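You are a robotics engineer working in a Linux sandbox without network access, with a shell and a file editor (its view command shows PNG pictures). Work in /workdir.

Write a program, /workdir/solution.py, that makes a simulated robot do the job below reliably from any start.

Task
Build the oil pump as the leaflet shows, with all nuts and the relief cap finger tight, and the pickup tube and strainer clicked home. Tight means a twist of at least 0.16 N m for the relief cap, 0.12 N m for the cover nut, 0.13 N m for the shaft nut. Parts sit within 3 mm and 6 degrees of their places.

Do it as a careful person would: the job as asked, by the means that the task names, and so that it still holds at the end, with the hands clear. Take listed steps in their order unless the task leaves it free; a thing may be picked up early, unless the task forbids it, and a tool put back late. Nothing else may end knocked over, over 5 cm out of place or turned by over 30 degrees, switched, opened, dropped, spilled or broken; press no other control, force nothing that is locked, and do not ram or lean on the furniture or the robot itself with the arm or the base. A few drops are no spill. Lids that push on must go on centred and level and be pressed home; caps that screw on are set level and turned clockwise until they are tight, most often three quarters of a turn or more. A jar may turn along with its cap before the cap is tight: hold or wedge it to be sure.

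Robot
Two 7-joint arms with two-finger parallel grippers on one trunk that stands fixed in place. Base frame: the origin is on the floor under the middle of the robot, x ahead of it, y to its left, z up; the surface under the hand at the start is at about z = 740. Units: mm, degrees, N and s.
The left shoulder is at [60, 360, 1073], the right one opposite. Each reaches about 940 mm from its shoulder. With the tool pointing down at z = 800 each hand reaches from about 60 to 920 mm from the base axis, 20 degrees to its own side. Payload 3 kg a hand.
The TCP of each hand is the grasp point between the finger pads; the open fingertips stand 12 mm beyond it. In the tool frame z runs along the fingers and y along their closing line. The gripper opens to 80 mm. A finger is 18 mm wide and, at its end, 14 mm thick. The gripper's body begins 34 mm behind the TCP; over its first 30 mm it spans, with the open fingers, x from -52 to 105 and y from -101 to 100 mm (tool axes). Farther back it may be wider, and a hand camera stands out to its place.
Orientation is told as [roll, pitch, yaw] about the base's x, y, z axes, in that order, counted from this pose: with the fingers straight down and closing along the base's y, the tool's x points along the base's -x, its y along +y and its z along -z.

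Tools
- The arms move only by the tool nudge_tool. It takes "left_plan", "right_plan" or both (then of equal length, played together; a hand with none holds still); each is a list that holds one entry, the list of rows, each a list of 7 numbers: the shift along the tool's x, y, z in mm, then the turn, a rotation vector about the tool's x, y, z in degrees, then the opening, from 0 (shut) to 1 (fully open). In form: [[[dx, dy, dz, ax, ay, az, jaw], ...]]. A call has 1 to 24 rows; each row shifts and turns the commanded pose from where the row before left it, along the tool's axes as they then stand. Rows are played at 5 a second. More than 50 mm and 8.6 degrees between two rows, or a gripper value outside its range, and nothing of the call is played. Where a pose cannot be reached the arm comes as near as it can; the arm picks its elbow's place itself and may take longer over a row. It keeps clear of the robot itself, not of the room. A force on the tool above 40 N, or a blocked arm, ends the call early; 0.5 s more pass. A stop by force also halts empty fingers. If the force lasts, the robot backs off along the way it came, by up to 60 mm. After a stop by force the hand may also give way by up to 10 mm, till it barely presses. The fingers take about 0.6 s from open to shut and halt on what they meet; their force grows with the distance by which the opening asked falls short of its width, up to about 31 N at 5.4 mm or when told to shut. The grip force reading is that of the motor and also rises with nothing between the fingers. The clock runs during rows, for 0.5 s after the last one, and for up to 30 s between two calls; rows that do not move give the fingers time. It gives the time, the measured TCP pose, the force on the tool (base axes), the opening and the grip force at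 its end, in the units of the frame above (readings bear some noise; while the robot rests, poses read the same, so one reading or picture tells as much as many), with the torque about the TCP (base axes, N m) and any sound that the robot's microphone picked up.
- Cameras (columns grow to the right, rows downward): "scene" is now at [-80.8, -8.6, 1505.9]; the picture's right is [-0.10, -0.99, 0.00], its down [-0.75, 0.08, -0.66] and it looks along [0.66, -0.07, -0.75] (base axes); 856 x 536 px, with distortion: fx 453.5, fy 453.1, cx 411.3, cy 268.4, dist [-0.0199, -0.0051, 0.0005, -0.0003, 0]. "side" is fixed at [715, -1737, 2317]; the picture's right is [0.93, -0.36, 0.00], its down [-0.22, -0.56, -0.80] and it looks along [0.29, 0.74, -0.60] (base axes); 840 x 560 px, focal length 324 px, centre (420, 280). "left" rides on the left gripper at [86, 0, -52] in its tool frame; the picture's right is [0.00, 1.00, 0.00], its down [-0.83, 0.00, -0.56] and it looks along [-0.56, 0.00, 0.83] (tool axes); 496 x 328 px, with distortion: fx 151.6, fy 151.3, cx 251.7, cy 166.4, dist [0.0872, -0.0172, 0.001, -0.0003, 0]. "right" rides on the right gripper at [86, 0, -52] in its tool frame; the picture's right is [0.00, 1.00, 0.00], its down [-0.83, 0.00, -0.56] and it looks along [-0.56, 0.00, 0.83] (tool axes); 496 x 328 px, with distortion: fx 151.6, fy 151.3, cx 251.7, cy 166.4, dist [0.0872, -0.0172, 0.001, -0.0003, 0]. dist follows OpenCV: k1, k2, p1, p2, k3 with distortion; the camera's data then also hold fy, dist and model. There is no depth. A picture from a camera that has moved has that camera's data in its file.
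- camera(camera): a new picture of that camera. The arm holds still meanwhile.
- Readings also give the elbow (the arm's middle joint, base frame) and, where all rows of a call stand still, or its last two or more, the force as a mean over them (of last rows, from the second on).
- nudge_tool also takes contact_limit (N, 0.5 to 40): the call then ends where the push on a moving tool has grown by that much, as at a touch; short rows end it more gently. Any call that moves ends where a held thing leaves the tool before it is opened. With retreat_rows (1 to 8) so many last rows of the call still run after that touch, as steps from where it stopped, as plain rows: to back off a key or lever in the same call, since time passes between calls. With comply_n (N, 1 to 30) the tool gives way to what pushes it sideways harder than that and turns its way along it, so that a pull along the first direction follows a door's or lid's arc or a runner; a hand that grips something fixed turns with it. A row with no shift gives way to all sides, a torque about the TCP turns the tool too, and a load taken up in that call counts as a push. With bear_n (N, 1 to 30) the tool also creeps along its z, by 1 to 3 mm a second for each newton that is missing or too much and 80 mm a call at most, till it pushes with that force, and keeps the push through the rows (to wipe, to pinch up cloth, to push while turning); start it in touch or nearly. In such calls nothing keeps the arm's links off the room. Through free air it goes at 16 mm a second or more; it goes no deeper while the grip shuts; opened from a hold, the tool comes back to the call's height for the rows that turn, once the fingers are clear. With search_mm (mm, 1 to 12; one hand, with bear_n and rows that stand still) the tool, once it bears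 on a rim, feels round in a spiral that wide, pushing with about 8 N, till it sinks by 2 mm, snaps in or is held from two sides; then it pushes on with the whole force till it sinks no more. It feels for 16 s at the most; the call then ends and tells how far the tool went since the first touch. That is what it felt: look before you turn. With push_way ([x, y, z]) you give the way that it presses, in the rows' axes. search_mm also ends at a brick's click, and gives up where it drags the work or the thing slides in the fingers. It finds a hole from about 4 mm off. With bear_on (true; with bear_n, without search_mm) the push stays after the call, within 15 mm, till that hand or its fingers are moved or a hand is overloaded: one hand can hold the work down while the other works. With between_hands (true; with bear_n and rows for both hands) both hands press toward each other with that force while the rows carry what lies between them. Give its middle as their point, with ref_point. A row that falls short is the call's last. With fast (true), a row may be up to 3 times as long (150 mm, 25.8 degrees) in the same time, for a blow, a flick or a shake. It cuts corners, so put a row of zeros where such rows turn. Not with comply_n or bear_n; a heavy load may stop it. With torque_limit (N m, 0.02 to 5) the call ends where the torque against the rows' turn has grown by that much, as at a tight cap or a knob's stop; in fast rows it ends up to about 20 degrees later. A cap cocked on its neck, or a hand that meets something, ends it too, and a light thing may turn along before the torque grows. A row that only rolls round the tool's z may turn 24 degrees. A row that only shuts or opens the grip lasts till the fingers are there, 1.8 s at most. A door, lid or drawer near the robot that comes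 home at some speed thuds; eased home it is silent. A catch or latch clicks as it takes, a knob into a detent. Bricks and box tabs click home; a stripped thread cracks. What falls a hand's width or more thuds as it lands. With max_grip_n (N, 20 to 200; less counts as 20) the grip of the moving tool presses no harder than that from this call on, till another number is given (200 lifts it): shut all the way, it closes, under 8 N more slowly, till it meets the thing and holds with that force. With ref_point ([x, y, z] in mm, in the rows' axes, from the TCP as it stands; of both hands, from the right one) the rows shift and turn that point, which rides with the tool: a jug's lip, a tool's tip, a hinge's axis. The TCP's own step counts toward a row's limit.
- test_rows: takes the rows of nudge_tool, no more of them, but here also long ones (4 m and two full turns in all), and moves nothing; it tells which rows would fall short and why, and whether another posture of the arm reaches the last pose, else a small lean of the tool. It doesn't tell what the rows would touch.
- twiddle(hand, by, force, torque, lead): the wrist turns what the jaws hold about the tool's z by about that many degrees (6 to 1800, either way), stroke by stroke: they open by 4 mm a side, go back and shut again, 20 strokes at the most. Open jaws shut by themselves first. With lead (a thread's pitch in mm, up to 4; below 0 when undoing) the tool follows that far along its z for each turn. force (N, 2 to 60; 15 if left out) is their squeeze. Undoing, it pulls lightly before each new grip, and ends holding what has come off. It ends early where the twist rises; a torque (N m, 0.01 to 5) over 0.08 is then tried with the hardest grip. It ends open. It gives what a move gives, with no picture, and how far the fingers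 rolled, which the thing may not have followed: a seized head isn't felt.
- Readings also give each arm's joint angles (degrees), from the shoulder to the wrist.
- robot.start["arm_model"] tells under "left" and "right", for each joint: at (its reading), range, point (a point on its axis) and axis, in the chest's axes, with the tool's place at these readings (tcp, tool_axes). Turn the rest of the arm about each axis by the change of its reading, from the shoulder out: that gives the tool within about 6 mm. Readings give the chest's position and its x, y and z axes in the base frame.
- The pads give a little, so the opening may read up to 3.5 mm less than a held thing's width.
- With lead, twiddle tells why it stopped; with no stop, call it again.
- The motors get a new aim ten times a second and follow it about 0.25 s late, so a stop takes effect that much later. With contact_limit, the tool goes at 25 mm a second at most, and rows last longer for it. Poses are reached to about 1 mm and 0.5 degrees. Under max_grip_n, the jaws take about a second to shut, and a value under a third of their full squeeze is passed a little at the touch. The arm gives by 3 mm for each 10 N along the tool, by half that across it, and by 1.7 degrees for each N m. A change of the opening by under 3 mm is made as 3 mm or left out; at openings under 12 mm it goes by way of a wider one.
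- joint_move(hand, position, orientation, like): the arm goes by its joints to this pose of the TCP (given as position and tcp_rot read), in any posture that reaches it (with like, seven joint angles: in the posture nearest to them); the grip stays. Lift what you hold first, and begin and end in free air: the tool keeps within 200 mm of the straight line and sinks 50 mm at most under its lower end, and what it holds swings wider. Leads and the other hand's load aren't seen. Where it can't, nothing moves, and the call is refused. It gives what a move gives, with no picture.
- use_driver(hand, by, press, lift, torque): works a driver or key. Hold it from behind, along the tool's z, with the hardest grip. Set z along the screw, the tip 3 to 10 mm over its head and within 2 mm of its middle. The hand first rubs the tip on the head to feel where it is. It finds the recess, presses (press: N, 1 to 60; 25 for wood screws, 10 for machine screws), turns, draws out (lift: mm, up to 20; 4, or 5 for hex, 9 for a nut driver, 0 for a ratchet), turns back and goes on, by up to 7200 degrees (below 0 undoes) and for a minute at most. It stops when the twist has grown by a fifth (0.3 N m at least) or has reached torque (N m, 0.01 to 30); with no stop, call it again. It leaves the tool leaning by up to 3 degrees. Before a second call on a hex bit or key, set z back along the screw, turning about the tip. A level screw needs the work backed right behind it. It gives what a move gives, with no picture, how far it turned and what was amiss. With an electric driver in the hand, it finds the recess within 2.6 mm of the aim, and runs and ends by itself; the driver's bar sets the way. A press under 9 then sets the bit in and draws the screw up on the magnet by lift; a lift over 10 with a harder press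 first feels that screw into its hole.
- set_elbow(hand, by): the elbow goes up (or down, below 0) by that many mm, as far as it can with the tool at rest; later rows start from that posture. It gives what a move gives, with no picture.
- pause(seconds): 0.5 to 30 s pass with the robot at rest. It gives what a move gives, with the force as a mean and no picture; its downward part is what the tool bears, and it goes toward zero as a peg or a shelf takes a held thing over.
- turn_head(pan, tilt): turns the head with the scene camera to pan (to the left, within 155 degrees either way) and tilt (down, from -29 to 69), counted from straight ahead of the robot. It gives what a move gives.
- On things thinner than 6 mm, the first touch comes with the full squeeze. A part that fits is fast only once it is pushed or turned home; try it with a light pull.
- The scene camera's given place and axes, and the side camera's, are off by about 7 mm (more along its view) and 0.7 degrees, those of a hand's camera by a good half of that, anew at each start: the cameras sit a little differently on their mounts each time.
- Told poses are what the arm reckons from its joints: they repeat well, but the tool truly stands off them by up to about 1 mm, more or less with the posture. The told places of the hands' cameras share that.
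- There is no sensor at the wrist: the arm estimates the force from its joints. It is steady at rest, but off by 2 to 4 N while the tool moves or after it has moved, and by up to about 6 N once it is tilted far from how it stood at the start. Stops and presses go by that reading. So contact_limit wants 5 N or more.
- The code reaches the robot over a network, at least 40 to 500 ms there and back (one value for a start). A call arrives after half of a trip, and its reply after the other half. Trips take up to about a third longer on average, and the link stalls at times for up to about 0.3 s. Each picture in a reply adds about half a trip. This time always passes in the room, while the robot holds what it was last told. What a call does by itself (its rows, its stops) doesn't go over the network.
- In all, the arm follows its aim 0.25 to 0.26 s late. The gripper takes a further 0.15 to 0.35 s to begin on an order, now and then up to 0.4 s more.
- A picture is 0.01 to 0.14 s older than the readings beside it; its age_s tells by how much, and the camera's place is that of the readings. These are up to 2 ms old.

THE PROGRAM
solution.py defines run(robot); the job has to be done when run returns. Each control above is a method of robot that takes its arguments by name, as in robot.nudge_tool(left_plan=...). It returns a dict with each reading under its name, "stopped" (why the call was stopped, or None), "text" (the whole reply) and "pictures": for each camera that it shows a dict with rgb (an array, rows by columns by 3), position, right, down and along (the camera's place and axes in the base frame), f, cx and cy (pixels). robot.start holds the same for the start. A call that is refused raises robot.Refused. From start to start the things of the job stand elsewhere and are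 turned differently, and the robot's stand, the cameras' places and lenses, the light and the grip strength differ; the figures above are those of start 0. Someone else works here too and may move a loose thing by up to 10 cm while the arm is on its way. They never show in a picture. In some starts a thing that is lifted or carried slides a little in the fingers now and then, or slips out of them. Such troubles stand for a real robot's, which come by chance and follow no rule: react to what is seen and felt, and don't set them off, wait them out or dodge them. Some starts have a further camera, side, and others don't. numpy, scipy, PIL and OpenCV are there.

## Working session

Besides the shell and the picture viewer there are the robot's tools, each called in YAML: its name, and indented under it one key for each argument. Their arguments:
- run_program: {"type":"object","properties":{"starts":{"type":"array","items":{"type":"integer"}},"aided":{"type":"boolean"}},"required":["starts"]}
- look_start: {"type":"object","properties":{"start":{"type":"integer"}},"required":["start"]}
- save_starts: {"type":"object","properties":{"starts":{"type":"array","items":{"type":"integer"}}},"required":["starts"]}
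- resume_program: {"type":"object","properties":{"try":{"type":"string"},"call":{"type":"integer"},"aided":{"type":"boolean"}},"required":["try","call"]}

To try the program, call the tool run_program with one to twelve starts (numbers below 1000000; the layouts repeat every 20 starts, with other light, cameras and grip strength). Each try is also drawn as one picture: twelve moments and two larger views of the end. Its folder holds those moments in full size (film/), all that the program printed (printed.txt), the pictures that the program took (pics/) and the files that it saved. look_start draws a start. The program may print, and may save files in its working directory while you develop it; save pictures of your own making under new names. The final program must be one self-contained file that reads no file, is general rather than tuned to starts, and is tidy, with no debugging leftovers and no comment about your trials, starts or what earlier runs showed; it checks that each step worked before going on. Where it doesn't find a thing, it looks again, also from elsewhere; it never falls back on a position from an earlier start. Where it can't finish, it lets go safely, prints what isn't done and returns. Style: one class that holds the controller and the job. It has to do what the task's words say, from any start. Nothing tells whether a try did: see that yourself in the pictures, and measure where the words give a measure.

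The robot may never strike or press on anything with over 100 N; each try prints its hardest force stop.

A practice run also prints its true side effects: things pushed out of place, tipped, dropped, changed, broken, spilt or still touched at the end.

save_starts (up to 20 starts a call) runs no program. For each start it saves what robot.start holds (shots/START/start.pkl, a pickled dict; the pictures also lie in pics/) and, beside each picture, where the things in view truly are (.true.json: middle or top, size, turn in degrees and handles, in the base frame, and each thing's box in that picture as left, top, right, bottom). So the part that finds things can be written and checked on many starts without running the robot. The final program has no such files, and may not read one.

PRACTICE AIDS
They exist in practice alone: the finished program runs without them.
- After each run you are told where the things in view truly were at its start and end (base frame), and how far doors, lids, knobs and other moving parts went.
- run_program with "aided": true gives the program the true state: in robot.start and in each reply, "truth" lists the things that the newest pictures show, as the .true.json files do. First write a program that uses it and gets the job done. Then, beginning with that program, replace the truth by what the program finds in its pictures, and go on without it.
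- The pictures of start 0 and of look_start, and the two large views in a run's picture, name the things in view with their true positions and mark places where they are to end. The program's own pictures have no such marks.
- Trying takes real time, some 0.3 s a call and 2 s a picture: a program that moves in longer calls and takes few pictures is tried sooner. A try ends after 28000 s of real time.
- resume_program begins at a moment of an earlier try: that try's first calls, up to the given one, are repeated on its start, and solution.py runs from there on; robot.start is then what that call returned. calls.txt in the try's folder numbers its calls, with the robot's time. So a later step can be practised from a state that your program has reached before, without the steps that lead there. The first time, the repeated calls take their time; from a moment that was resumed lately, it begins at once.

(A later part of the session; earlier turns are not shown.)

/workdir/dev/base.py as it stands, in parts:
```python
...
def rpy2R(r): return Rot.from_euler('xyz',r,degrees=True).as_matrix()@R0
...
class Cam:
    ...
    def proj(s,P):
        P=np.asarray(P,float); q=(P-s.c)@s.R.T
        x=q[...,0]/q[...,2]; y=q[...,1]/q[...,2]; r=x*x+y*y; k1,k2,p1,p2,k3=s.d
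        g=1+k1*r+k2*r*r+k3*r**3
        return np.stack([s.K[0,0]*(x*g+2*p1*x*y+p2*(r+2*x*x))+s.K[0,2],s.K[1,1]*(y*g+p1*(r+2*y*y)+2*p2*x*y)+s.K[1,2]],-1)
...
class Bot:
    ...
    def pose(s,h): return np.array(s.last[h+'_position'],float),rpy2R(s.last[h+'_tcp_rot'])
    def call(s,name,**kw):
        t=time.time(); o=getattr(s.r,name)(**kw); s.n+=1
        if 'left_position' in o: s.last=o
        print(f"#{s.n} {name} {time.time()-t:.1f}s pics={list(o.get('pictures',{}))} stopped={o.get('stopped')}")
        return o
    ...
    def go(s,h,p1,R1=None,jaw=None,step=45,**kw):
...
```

View /workdir/v/a.png

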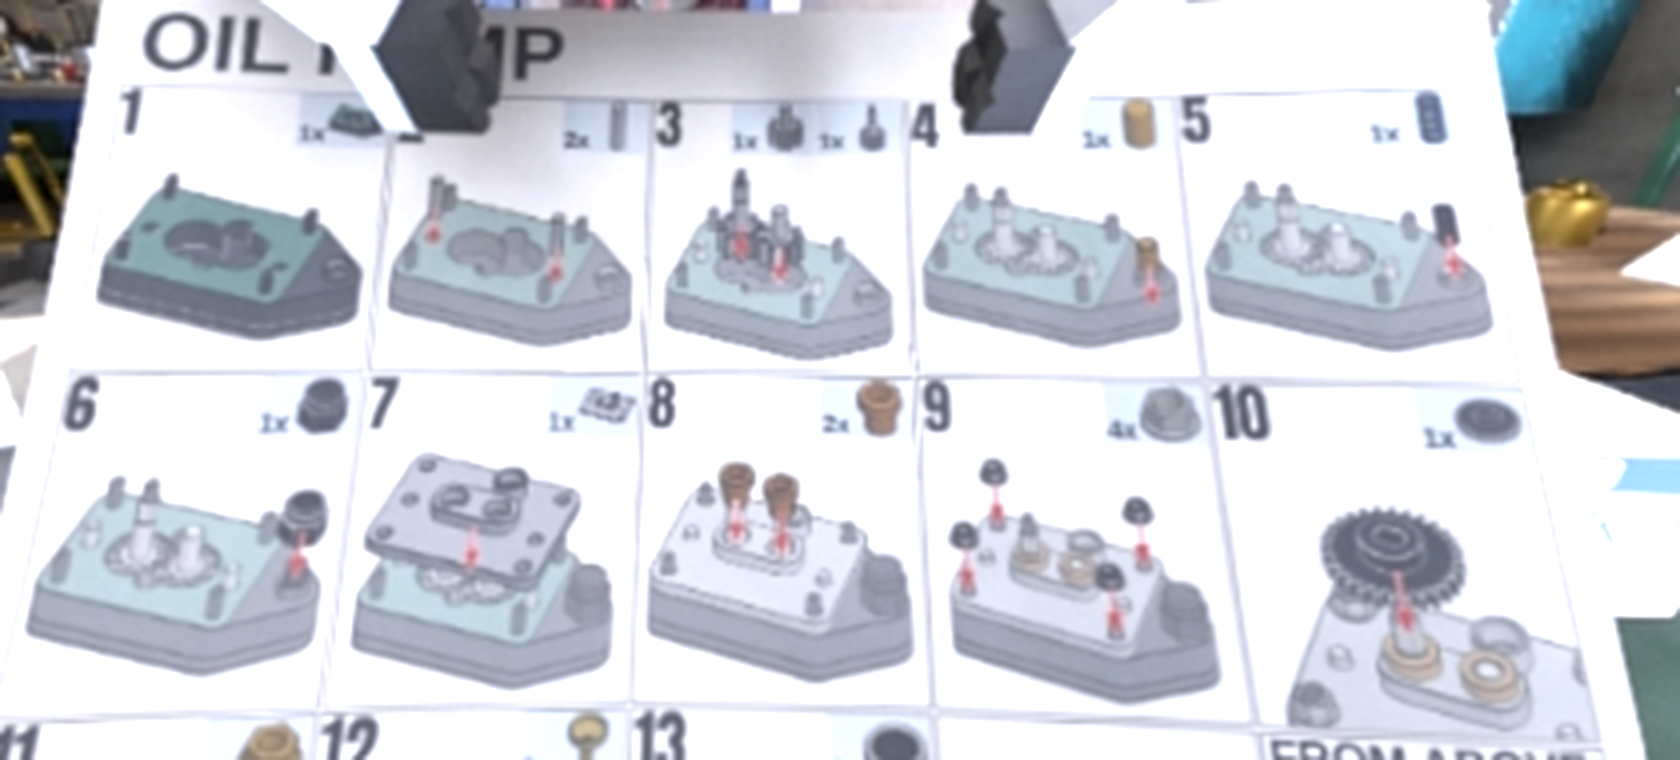

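View /workdir/v/b.png

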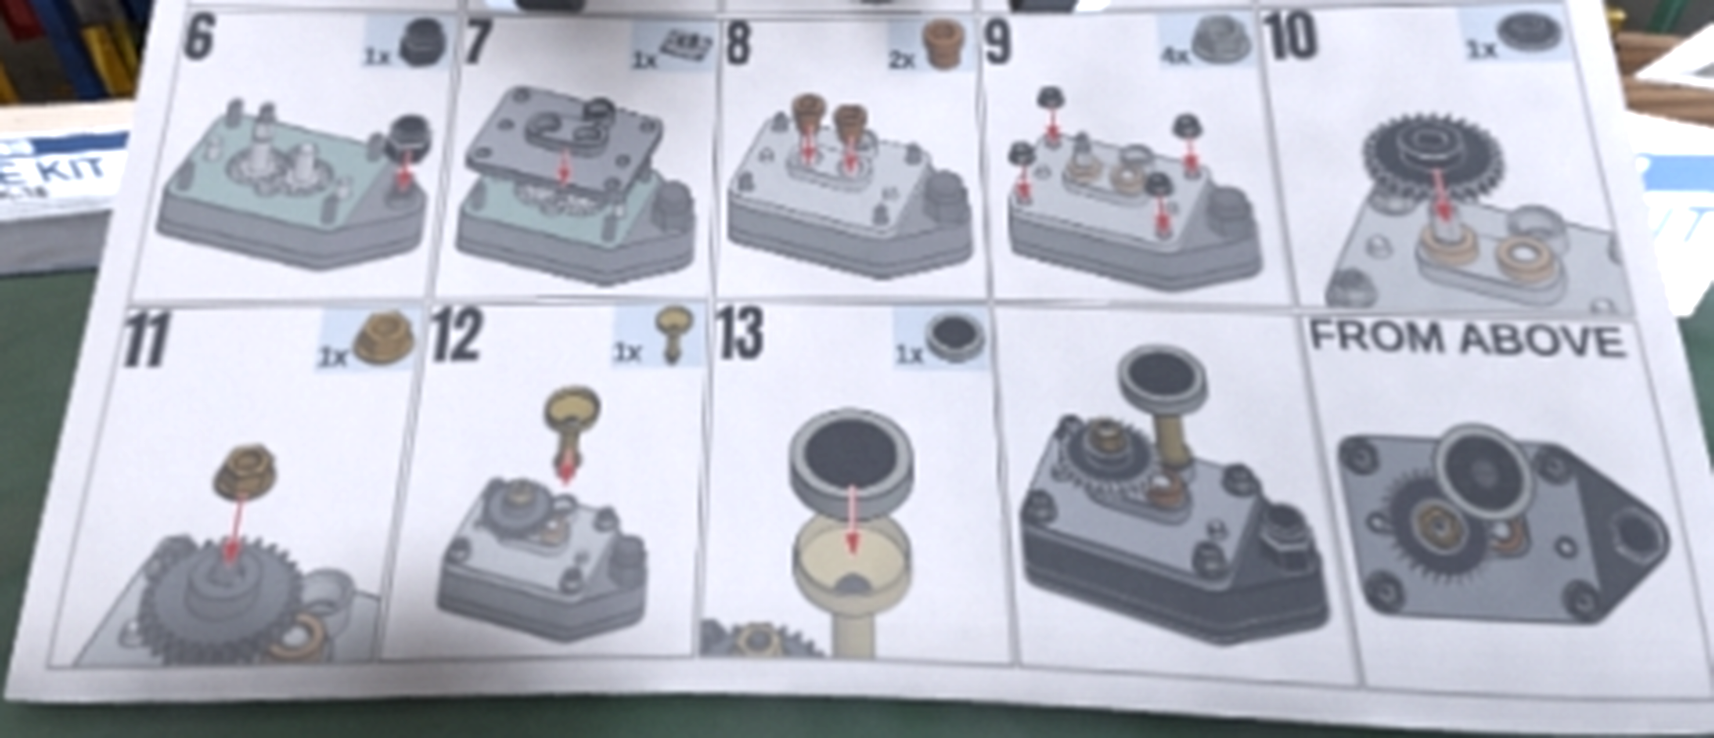

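View /workdir/runs/002_start0/film.png

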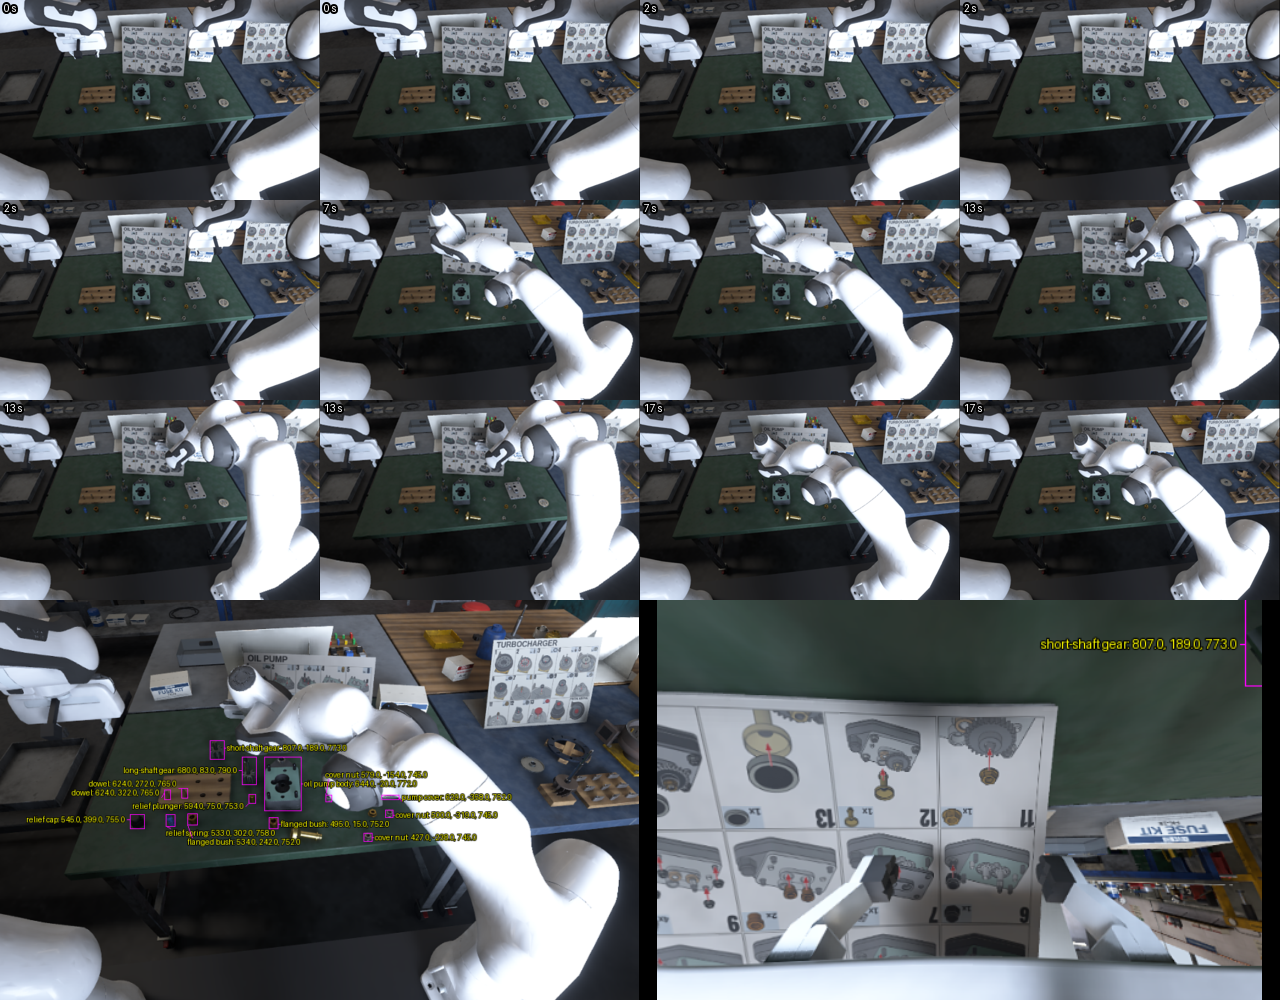

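```bash
cd /workdir; cat runs/002_start0/printed.txt | head -30; python3 -c "
import cv2
print(cv2.imread('runs/002_start0/film/00_0s.png').shape)"
```

```text
#1 nudge_tool 0.7s pics=[] stopped=None
    left [559.5, 400.4, 1061.3] [-0.2, -0.1, -0.1] [1.7, 0.0, 1.5] [0.06, 0.13, 0.08] 80.1 t 1.6
clock: 1.6
left_position: [559.5, 400.4, 1061.3]
left_tcp_rot: [-0.2, -0.1, -0.1]
left_contact_force: [1.7, 0.0, 1.5]
left_moment: [0.06, 0.13, 0.08]
left_grip_width: 80.1
left_grasp_force: 0.0
left_joint angles: [0.1, -7.3, -4.6, 128.5, -0.4, 58.7, -4.4]
left_elbow: [102.1, 367.1, 1397.0]
right_position: [578.7, -342.0, 1056.6]
right_tcp_rot: [0.0, 0.0, 0.0]
right_contact_force: [0.7, 0.0, -0.9]
right_moment: [-0.07, 0.08, 0.02]
right_grip_width: 80.1
right_grasp_force: 0.1
right_joint angles: [1.9, -4.0, 0.1, 125.5, 0.0, 58.5, 2.0]
right_elbow: [120.0, -358.2, 1394.1]
left joints allow a turn about the tool's z of: [200.0, -120.0]
chest position: [0.1, -0.2, 1073.0]
chest axes: [[1.0, 0.0, 0.0], [0.0, 1.0, 0.0001], [0.0, -0.0001, 1.0]]
head pan, tilt: [-5.9, 48.6]
['stopped', 'text', 'clock', 'left_position', 'left_tcp_rot', 'left_contact_force', 'left_moment', 'left_grip_width', 'left_grasp_force', 'left_joint angles', 'left_elbow', 'right_position', 'right_tcp_rot', 'right_contact_force', 'right_moment', 'right_grip_width', 'right_grasp_force', 'right_joint angles', 'right_elbow', "left joints allow a turn about the tool's z of", 'chest position', 'chest axes', 'head pan, tilt', 'pictures']
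#2 camera 1.2s pics=['scene'] stopped=None
taken ['stopped', 'text', 'taken', 'pictures']
#3 nudge_tool 0.7s pics=[] stopped=None
    right [819.6, -228.7, 990.0] [0.1, -34.9, -9.9] [2.9, -1.0, 0.2] [0.04, 0.11, 0.14] 80.1 t 4.0
#4 camera 1.1s pics=['right'] stopped=None
#5 nudge_tool 0.5s pics=[] stopped=None
(400, 640, 3)
```

```bash
cd /workdir; cat >> dev/base.py <<'EOF'
    def cam_to(s,h,c,rpy):
        R=rpy2R(rpy); return s.go(h,np.array(c,float)-R@np.array([86,0,-52.]),R)
    def snap(s,h,name):
        o=s.call('camera',camera=h); d=dict(o['pictures'][h]); d['tcp']=s.pose(h) if h!='scene' else None; d['truth']=o.get('truth'); d['read']={k:v for k,v in s.last.items() if k not in('pictures',)}
        pickle.dump(d,open(name+'.pkl','wb')); return d
EOF
cat > dev/e2.py <<'EOF'
def run(robot):
    b=Bot(robot)
    print(robot.start.get('truth'))
    b.go('left',[500,430,1062])
    def views(h,name,p,lst,zsafe=900):
        for i,(yaw,back,z) in enumerate(lst):
            a=np.radians(yaw); c=[p[0]-back*np.cos(a),p[1]-back*np.sin(a),z]
            q,R=b.pose(h)
            if q[2]<zsafe-5 and i==0: b.go(h,[q[0],q[1],zsafe])
            if i==0: b.cam_to(h,[c[0],c[1],zsafe+52],[0,0,yaw])
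            b.cam_to(h,c,[0,0,yaw]); d=b.snap(h,f'{name}{i}')
        print([t['name'] for t in (d['truth'] or [])] if isinstance(d['truth'],list) else d['truth'])
        q,R=b.pose(h); b.go(h,[q[0],q[1],zsafe])
    views('right','cover',[629,-358],[(0,0,850),(0,60,850),(45,50,850),(90,0,850),(90,60,850),(-45,50,850),(-90,0,850),(-90,60,850)])
    views('right','drive',[705,-209],[(0,0,830),(0,45,830),(-60,0,830),(-60,45,830)])
    views('right','strainer',[528,-492],[(0,0,830),(0,45,815),(0,86,815)])
    views('right','snut',[520,-263],[(0,0,820),(0,40,820),(0,86,820)])
    views('right','tube',[466,-65],[(0,0,860),(0,40,860),(0,86,860),(-90,0,860),(-90,70,860)])
    views('right','body',[644,-20],[(0,0,910),(0,60,910),(45,50,910),(90,0,910),(90,60,910),(-45,50,910),(-90,0,910),(-90,60,910)])
    views('right','bodyn',[644,-20],[(-90,0,875),(-90,40,875)])
    b.go('right',[500,-400,1000],[0,0,0])
    views('left','cap',[545,399],[(0,0,840),(0,45,840),(0,86,840)])
    views('left','spring',[533,302],[(0,0,860),(0,45,845),(0,86,845)])
    views('left','rack',[660,260],[(0,0,870),(0,70,870)])
    views('left','short',[807,189],[(0,0,875),(0,45,875),(0,86,875)])
    views('left','long',[680,83],[(0,0,910),(0,45,910),(0,86,910),(-60,86,910),(60,86,910)])
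    views('left','bush',[534,242],[(0,0,835),(0,45,835),(0,86,835)])
EOF
cat dev/base.py dev/e2.py > solution.py
```

```text
(no output)
```

run_program:
  starts: [0]
  aided: true

```text
start 0: the program ran to its end; ended at 122 s after 132 calls; force stops 0; side effects: none; picture: runs/003_start0/film.png
truly, at the start (base frame, mm): oil pump body middle [644.0, -20.0, 772.0], turned -3.0 degrees; dowel middle [624.0, 322.0, 765.0], turned -90.0 degrees; dowel middle [624.0, 272.0, 765.0], turned -90.0 degrees; long-shaft gear middle [680.0, 83.0, 790.0], turned 29.0 degrees; short-shaft gear middle [807.0, 189.0, 773.0], turned 51.0 degrees; relief plunger middle [594.0, 75.0, 753.0], turned -53.0 degrees; relief spring middle [533.0, 302.0, 758.0], turned 26.0 degrees; pump cover middle [629.0, -358.0, 752.0], turned 2.0 degrees; flanged bush middle [534.0, 242.0, 752.0], turned -78.0 degrees; flanged bush middle [495.0, 15.0, 752.0], turned 108.0 degrees; drive gear middle [705.0, -209.0, 750.0], turned -137.0 degrees; relief cap middle [545.0, 399.0, 755.0], turned -17.0 degrees; cover nut middle [500.0, -319.0, 745.0], turned 27.0 degrees; cover nut middle [427.0, -238.0, 745.0], turned 17.0 degrees; cover nut middle [579.0, -154.0, 745.0], turned 108.0 degrees; cover nut middle [730.0, -409.0, 745.0], turned -167.0 degrees
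truly, at the end (base frame, mm): oil pump body middle [644.0, -20.0, 772.0], turned -3.0 degrees; dowel middle [624.0, 322.0, 765.0], turned -90.0 degrees; dowel middle [624.0, 272.0, 765.0], turned -90.0 degrees; long-shaft gear middle [680.0, 83.0, 790.0], turned 29.0 degrees; short-shaft gear middle [807.0, 189.0, 773.0], turned 51.0 degrees; relief plunger middle [594.0, 75.0, 753.0], turned -53.0 degrees; relief spring middle [533.0, 302.0, 758.0], turned 26.0 degrees; pump cover middle [629.0, -358.0, 752.0], turned 2.0 degrees; flanged bush middle [534.0, 242.0, 752.0], turned -78.0 degrees; flanged bush middle [495.0, 15.0, 752.0], turned 108.0 degrees; drive gear middle [705.0, -209.0, 750.0], turned -137.0 degrees; relief cap middle [545.0, 399.0, 755.0], turned -17.0 degrees; cover nut middle [500.0, -319.0, 745.0], turned 27.0 degrees; cover nut middle [427.0, -238.0, 745.0], turned 17.0 degrees; cover nut middle [579.0, -154.0, 745.0], turned 108.0 degrees; cover nut middle [730.0, -409.0, 745.0], turned -167.0 degrees
0.1 t 103.6
#113 nudge_tool 0.4s pics=[] stopped=None
    left [766.5, 83.7, 901.1] [-0.1, 0.0, 0.0] [1.3, 0.2, 1.2] [-0.01, 0.11, 0.01] 80.1 t 104.8
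#114 nudge_tool 0.3s pics=[] stopped=None
    left [765.2, 82.4, 857.1] [-0.3, 0.2, -0.1] [1.3, 1.2, 0.0] [-0.13, 0.08, 0.08] 80.1 t 105.8
#115 camera 0.5s pics=['left'] stopped=None
#116 nudge_tool 0.4s pics=[] stopped=None
    left [721.3, 82.7, 858.8] [0.2, -0.4, 0.0] [0.7, 0.5, 0.1] [-0.02, 0.08, 0.02] 80.1 t 106.9
#117 camera 0.7s pics=['left'] stopped=None
#118 nudge_tool 0.4s pics=[] stopped=None
    left [679.6, 83.1, 857.7] [-0.2, 0.2, 0.1] [0.9, -0.9, 0.5] [0.13, 0.1, 0.09] 80.1 t 107.8
#119 camera 0.4s pics=['left'] stopped=None
#120 nudge_tool 0.8s pics=[] stopped=None
    left [680.7, 83.4, 857.7] [0.1, 0.4, -59.9] [-0.3, 0.5, 0.4] [0.0, -0.08, 0.09] 80.1 t 110.1
#121 camera 0.5s pics=['left'] stopped=None
#122 nudge_tool 1.0s pics=[] stopped=None
    left [679.6, 82.5, 857.9] [-0.3, 0.1, 60.2] [1.0, 1.3, 1.2] [-0.16, 0.01, 0.05] 80.1 t 113.8
#123 camera 0.9s pics=['left'] stopped=None
['oil pump body', 'dowel', 'dowel', 'long-shaft gear', 'short-shaft gear', 'relief plunger', 'relief spring', 'pump cover', 'flanged bush', 'flanged bush', 'drive gear', 'relief cap', 'cover nut', 'cover nut', 'cover nut', 'cover nut']
#124 nudge_tool 0.4s pics=[] stopped=None
    left [679.8, 82.6, 899.7] [-0.3, 0.1, 59.9] [2.3, 1.0, 0.0] [-0.07, 0.17, 0.08] 80.1 t 114.8
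#125 nudge_tool 0.8s pics=[] stopped=None
    left [619.8, 242.1, 900.6] [-0.2, 0.0, -0.4] [0.8, 1.0, -0.6] [-0.1, -0.02, 0.1] 80.1 t 117.0
#126 nudge_tool 0.4s pics=[] stopped=None
    left [620.0, 241.9, 782.9] [0.4, -0.1, 0.5] [1.3, 1.9, 1.4] [-0.12, 0.22, 0.07] 80.1 t 118.1
#127 camera 0.4s pics=['left'] stopped=None
#128 nudge_tool 0.3s pics=[] stopped=None
    left [574.3, 242.3, 783.3] [-0.1, 0.1, -0.1] [2.2, 0.2, 1.1] [0.07, 0.15, 0.07] 80.1 t 119.3
#129 camera 0.3s pics=['left'] stopped=None
#130 nudge_tool 0.4s pics=[] stopped=None
    left [533.9, 242.1, 782.2] [-0.1, 0.1, 0.0] [1.9, -1.4, 0.8] [0.2, 0.09, 0.04] 80.1 t 120.2
#131 camera 0.8s pics=['left'] stopped=None
['oil pump body', 'dowel', 'dowel', 'long-shaft gear', 'short-shaft gear', 'relief plunger', 'relief spring', 'pump cover', 'flanged bush', 'flanged bush', 'drive gear', 'relief cap', 'cover nut', 'cover nut', 'cover nut', 'cover nut']
#132 nudge_tool 0.6s pics=[] stopped=None
    left [534.3, 242.1, 900.6] [-0.1, 0.1, -0.1] [1.8, 1.2, 0.5] [-0.08, 0.04, 0.1] 80.1 t 121.5
```

```bash
cd /workdir; head -c 1500 runs/003_start0/printed.txt; cat > dev/mont.py <<'EOF'
import sys,pickle,glob,cv2,numpy as np
sys.path.insert(0,'/workdir/dev')
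from base import *
def mont(ims,cols,out):
    ims=list(ims)
    while len(ims)%cols: ims.append(ims[0]*0)
    cv2.imwrite(out,np.vstack([np.hstack(ims[j:j+cols]) for j in range(0,len(ims),cols)])[...,::-1])
def crop(d,P,half,k,gam=0.7):
    c=Cam(d); u=c.proj(P)
    M=np.array([[k,0,half*k-k*u[0]],[0,k,half*k-k*u[1]]])
    im=cv2.warpAffine(d['rgb'],M,(int(2*half*k),int(2*half*k)),flags=cv2.INTER_CUBIC)
    return (255*(im/255.)**gam).astype(np.uint8)[::-1,::-1]
def load(run,name): return [pickle.load(open(f,'rb')) for f in sorted(glob.glob(f'/workdir/runs/{run}/{name}[0-9]*.pkl'))]
EOF
python3 -c "
import sys; sys.path.insert(0,'dev')
from mont import *
r='003_start0'
mont([crop(d,[644,-20,780],125,2.2) for d in [load(r,'body')[i] for i in (0,1,3,4)]+load(r,'bodyn')],3,'v/a.png')
mont([crop(d,[629,-358,755],125,2.2) for d in [load(r,'cover')[i] for i in (0,1,2,3,4,7)]],3,'v/b.png')
"
```

```text
[{'name': 'oil pump body', 'centre': [644.0, -20.0, 772.0], 'size': [186.0, 104.0, 63.0], 'yaw': -3.0, 'tilt': 0, 'foot_top_z': [740.0, 803.0]}, {'name': 'dowel', 'centre': [624.0, 322.0, 765.0], 'size': [10.0, 10.0, 42.0], 'yaw': -90.0, 'tilt': 0, 'foot_top_z': [744.0, 786.0]}, {'name': 'dowel', 'centre': [624.0, 272.0, 765.0], 'size': [10.0, 10.0, 42.0], 'yaw': -90.0, 'tilt': 0, 'foot_top_z': [744.0, 786.0]}, {'name': 'long-shaft gear', 'centre': [680.0, 83.0, 790.0], 'size': [42.0, 41.0, 100.0], 'yaw': 29.0, 'tilt': 0, 'foot_top_z': [740.0, 840.0]}, {'name': 'short-shaft gear', 'centre': [807.0, 189.0, 773.0], 'size': [42.0, 41.0, 66.0], 'yaw': 51.0, 'tilt': 0, 'foot_top_z': [740.0, 806.0]}, {'name': 'relief plunger', 'centre': [594.0, 75.0, 753.0], 'size': [16.0, 16.0, 26.0], 'yaw': -53.0, 'tilt': 0, 'foot_top_z': [740.0, 766.0]}, {'name': 'relief spring', 'centre': [533.0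, 302.0, 758.0], 'size': [15.0, 15.0, 36.0], 'yaw': 26.0, 'tilt': 0, 'foot_top_z': [740.0, 776.0]}, {'name': 'pump cover', 'centre': [629.0, -358.0, 752.0], 'size': [140.0, 104.0, 24.0], 'yaw': 2.0, 'tilt': 0, 'foot_top_z': [740.0, 764.0]}, {'name': 'flanged bush', 'centre': [534.0, 242.0, 752.0], 'size': [26.0, 26.0, 25.0], 'yaw': -78.0, 'tilt': 0, 'foot_top_z': [740.0, 765.0]}, {'name': 'flanged bush', 'centre': [495.0, 15.0, 752.0], 'size': [26.0, 26.0, 25.0], 'yaw': 108.0, 'tilt': 0, 'foot_top_z': [740.0, 765.0]}, {'name': 'drive gear', 'centre': [705.0, -209.0, 750.0], 'size': [66.0, 66.0, 20.0], 'y
```

View /workdir/v/a.png

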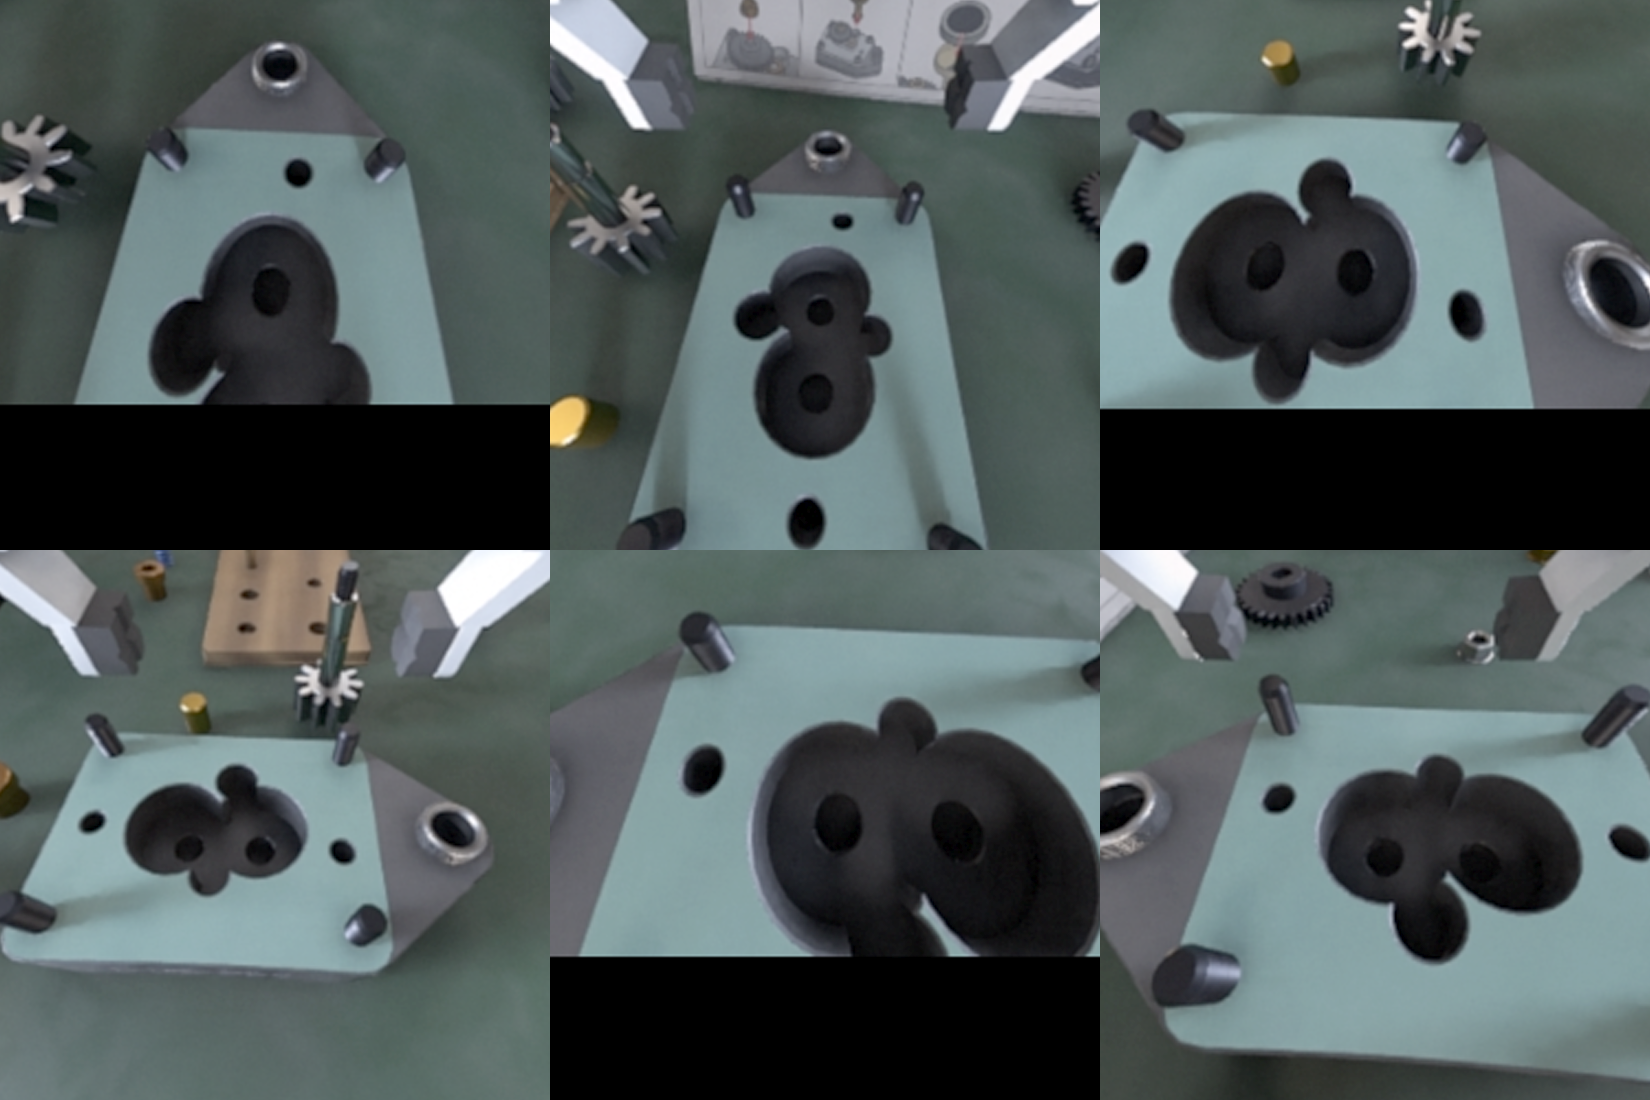

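View /workdir/v/b.png

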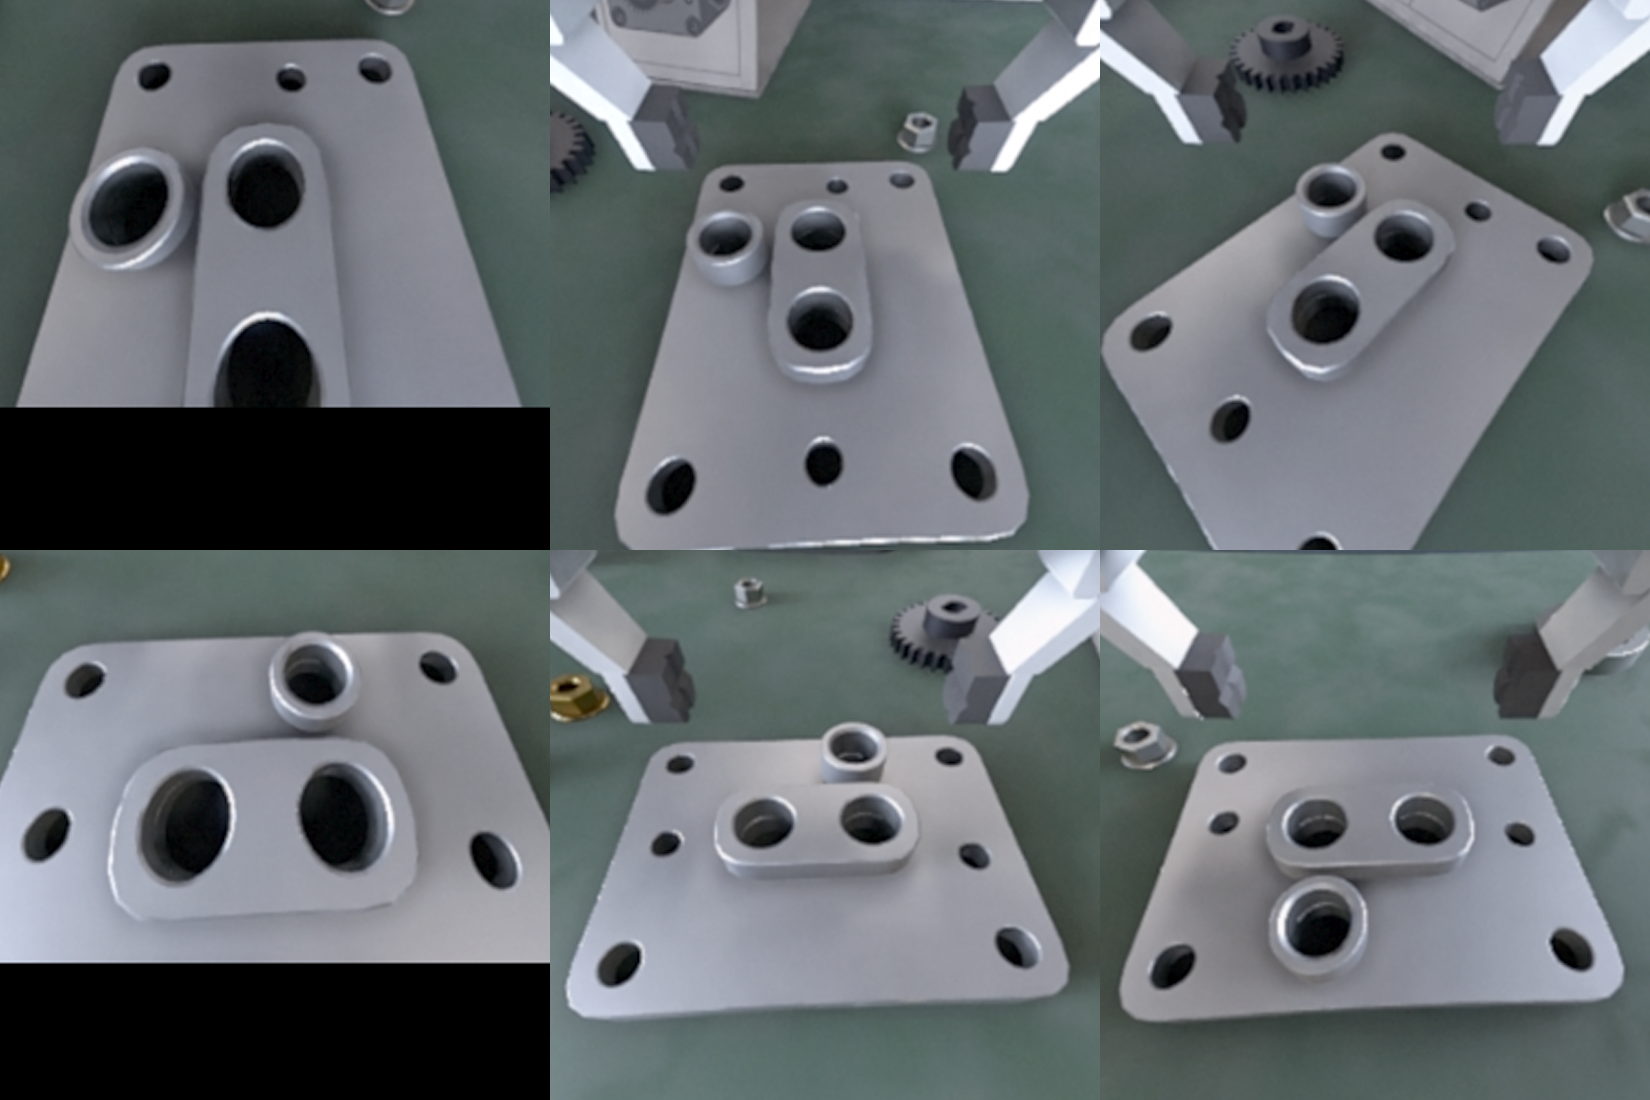

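```bash
cd /workdir; python3 -c "
import sys; sys.path.insert(0,'dev')
from mont import *
r='003_start0'
L=[crop(d,[705,-209,752],66,3) for d in load(r,'drive')]+[crop(d,[528,-492,746],66,3) for d in load(r,'strainer')]+[crop(d,[520,-263,746],33,6) for d in load(r,'snut')[1:2]]+[crop(d,[466,-60,760],99,2) for d in load(r,'tube')]+[crop(d,[520,-263,746],33,6) for d in load(r,'snut')[::2]]+[crop(d,[500,-319,746],33,6) for d in load(r,'snut')[1:2]]
mont(L,4,'v/a.png')
L=[crop(d,[545,399,755],50,4) for d in load(r,'cap')]+[crop(d,[533,302,758],40,5) for d in load(r,'spring')]+[crop(d,[660,260,760],200,1) for d in load(r,'rack')]+[crop(d,[807,189,770],66.7,3) for d in load(r,'short')]+[crop(d,[680,83,795],66.7,3) for d in load(r,'long')]+[crop(d,[534,242,753],40,5) for d in load(r,'bush')]
mont(L,4,'v/b.png')
"
```

```text
(no output)
```

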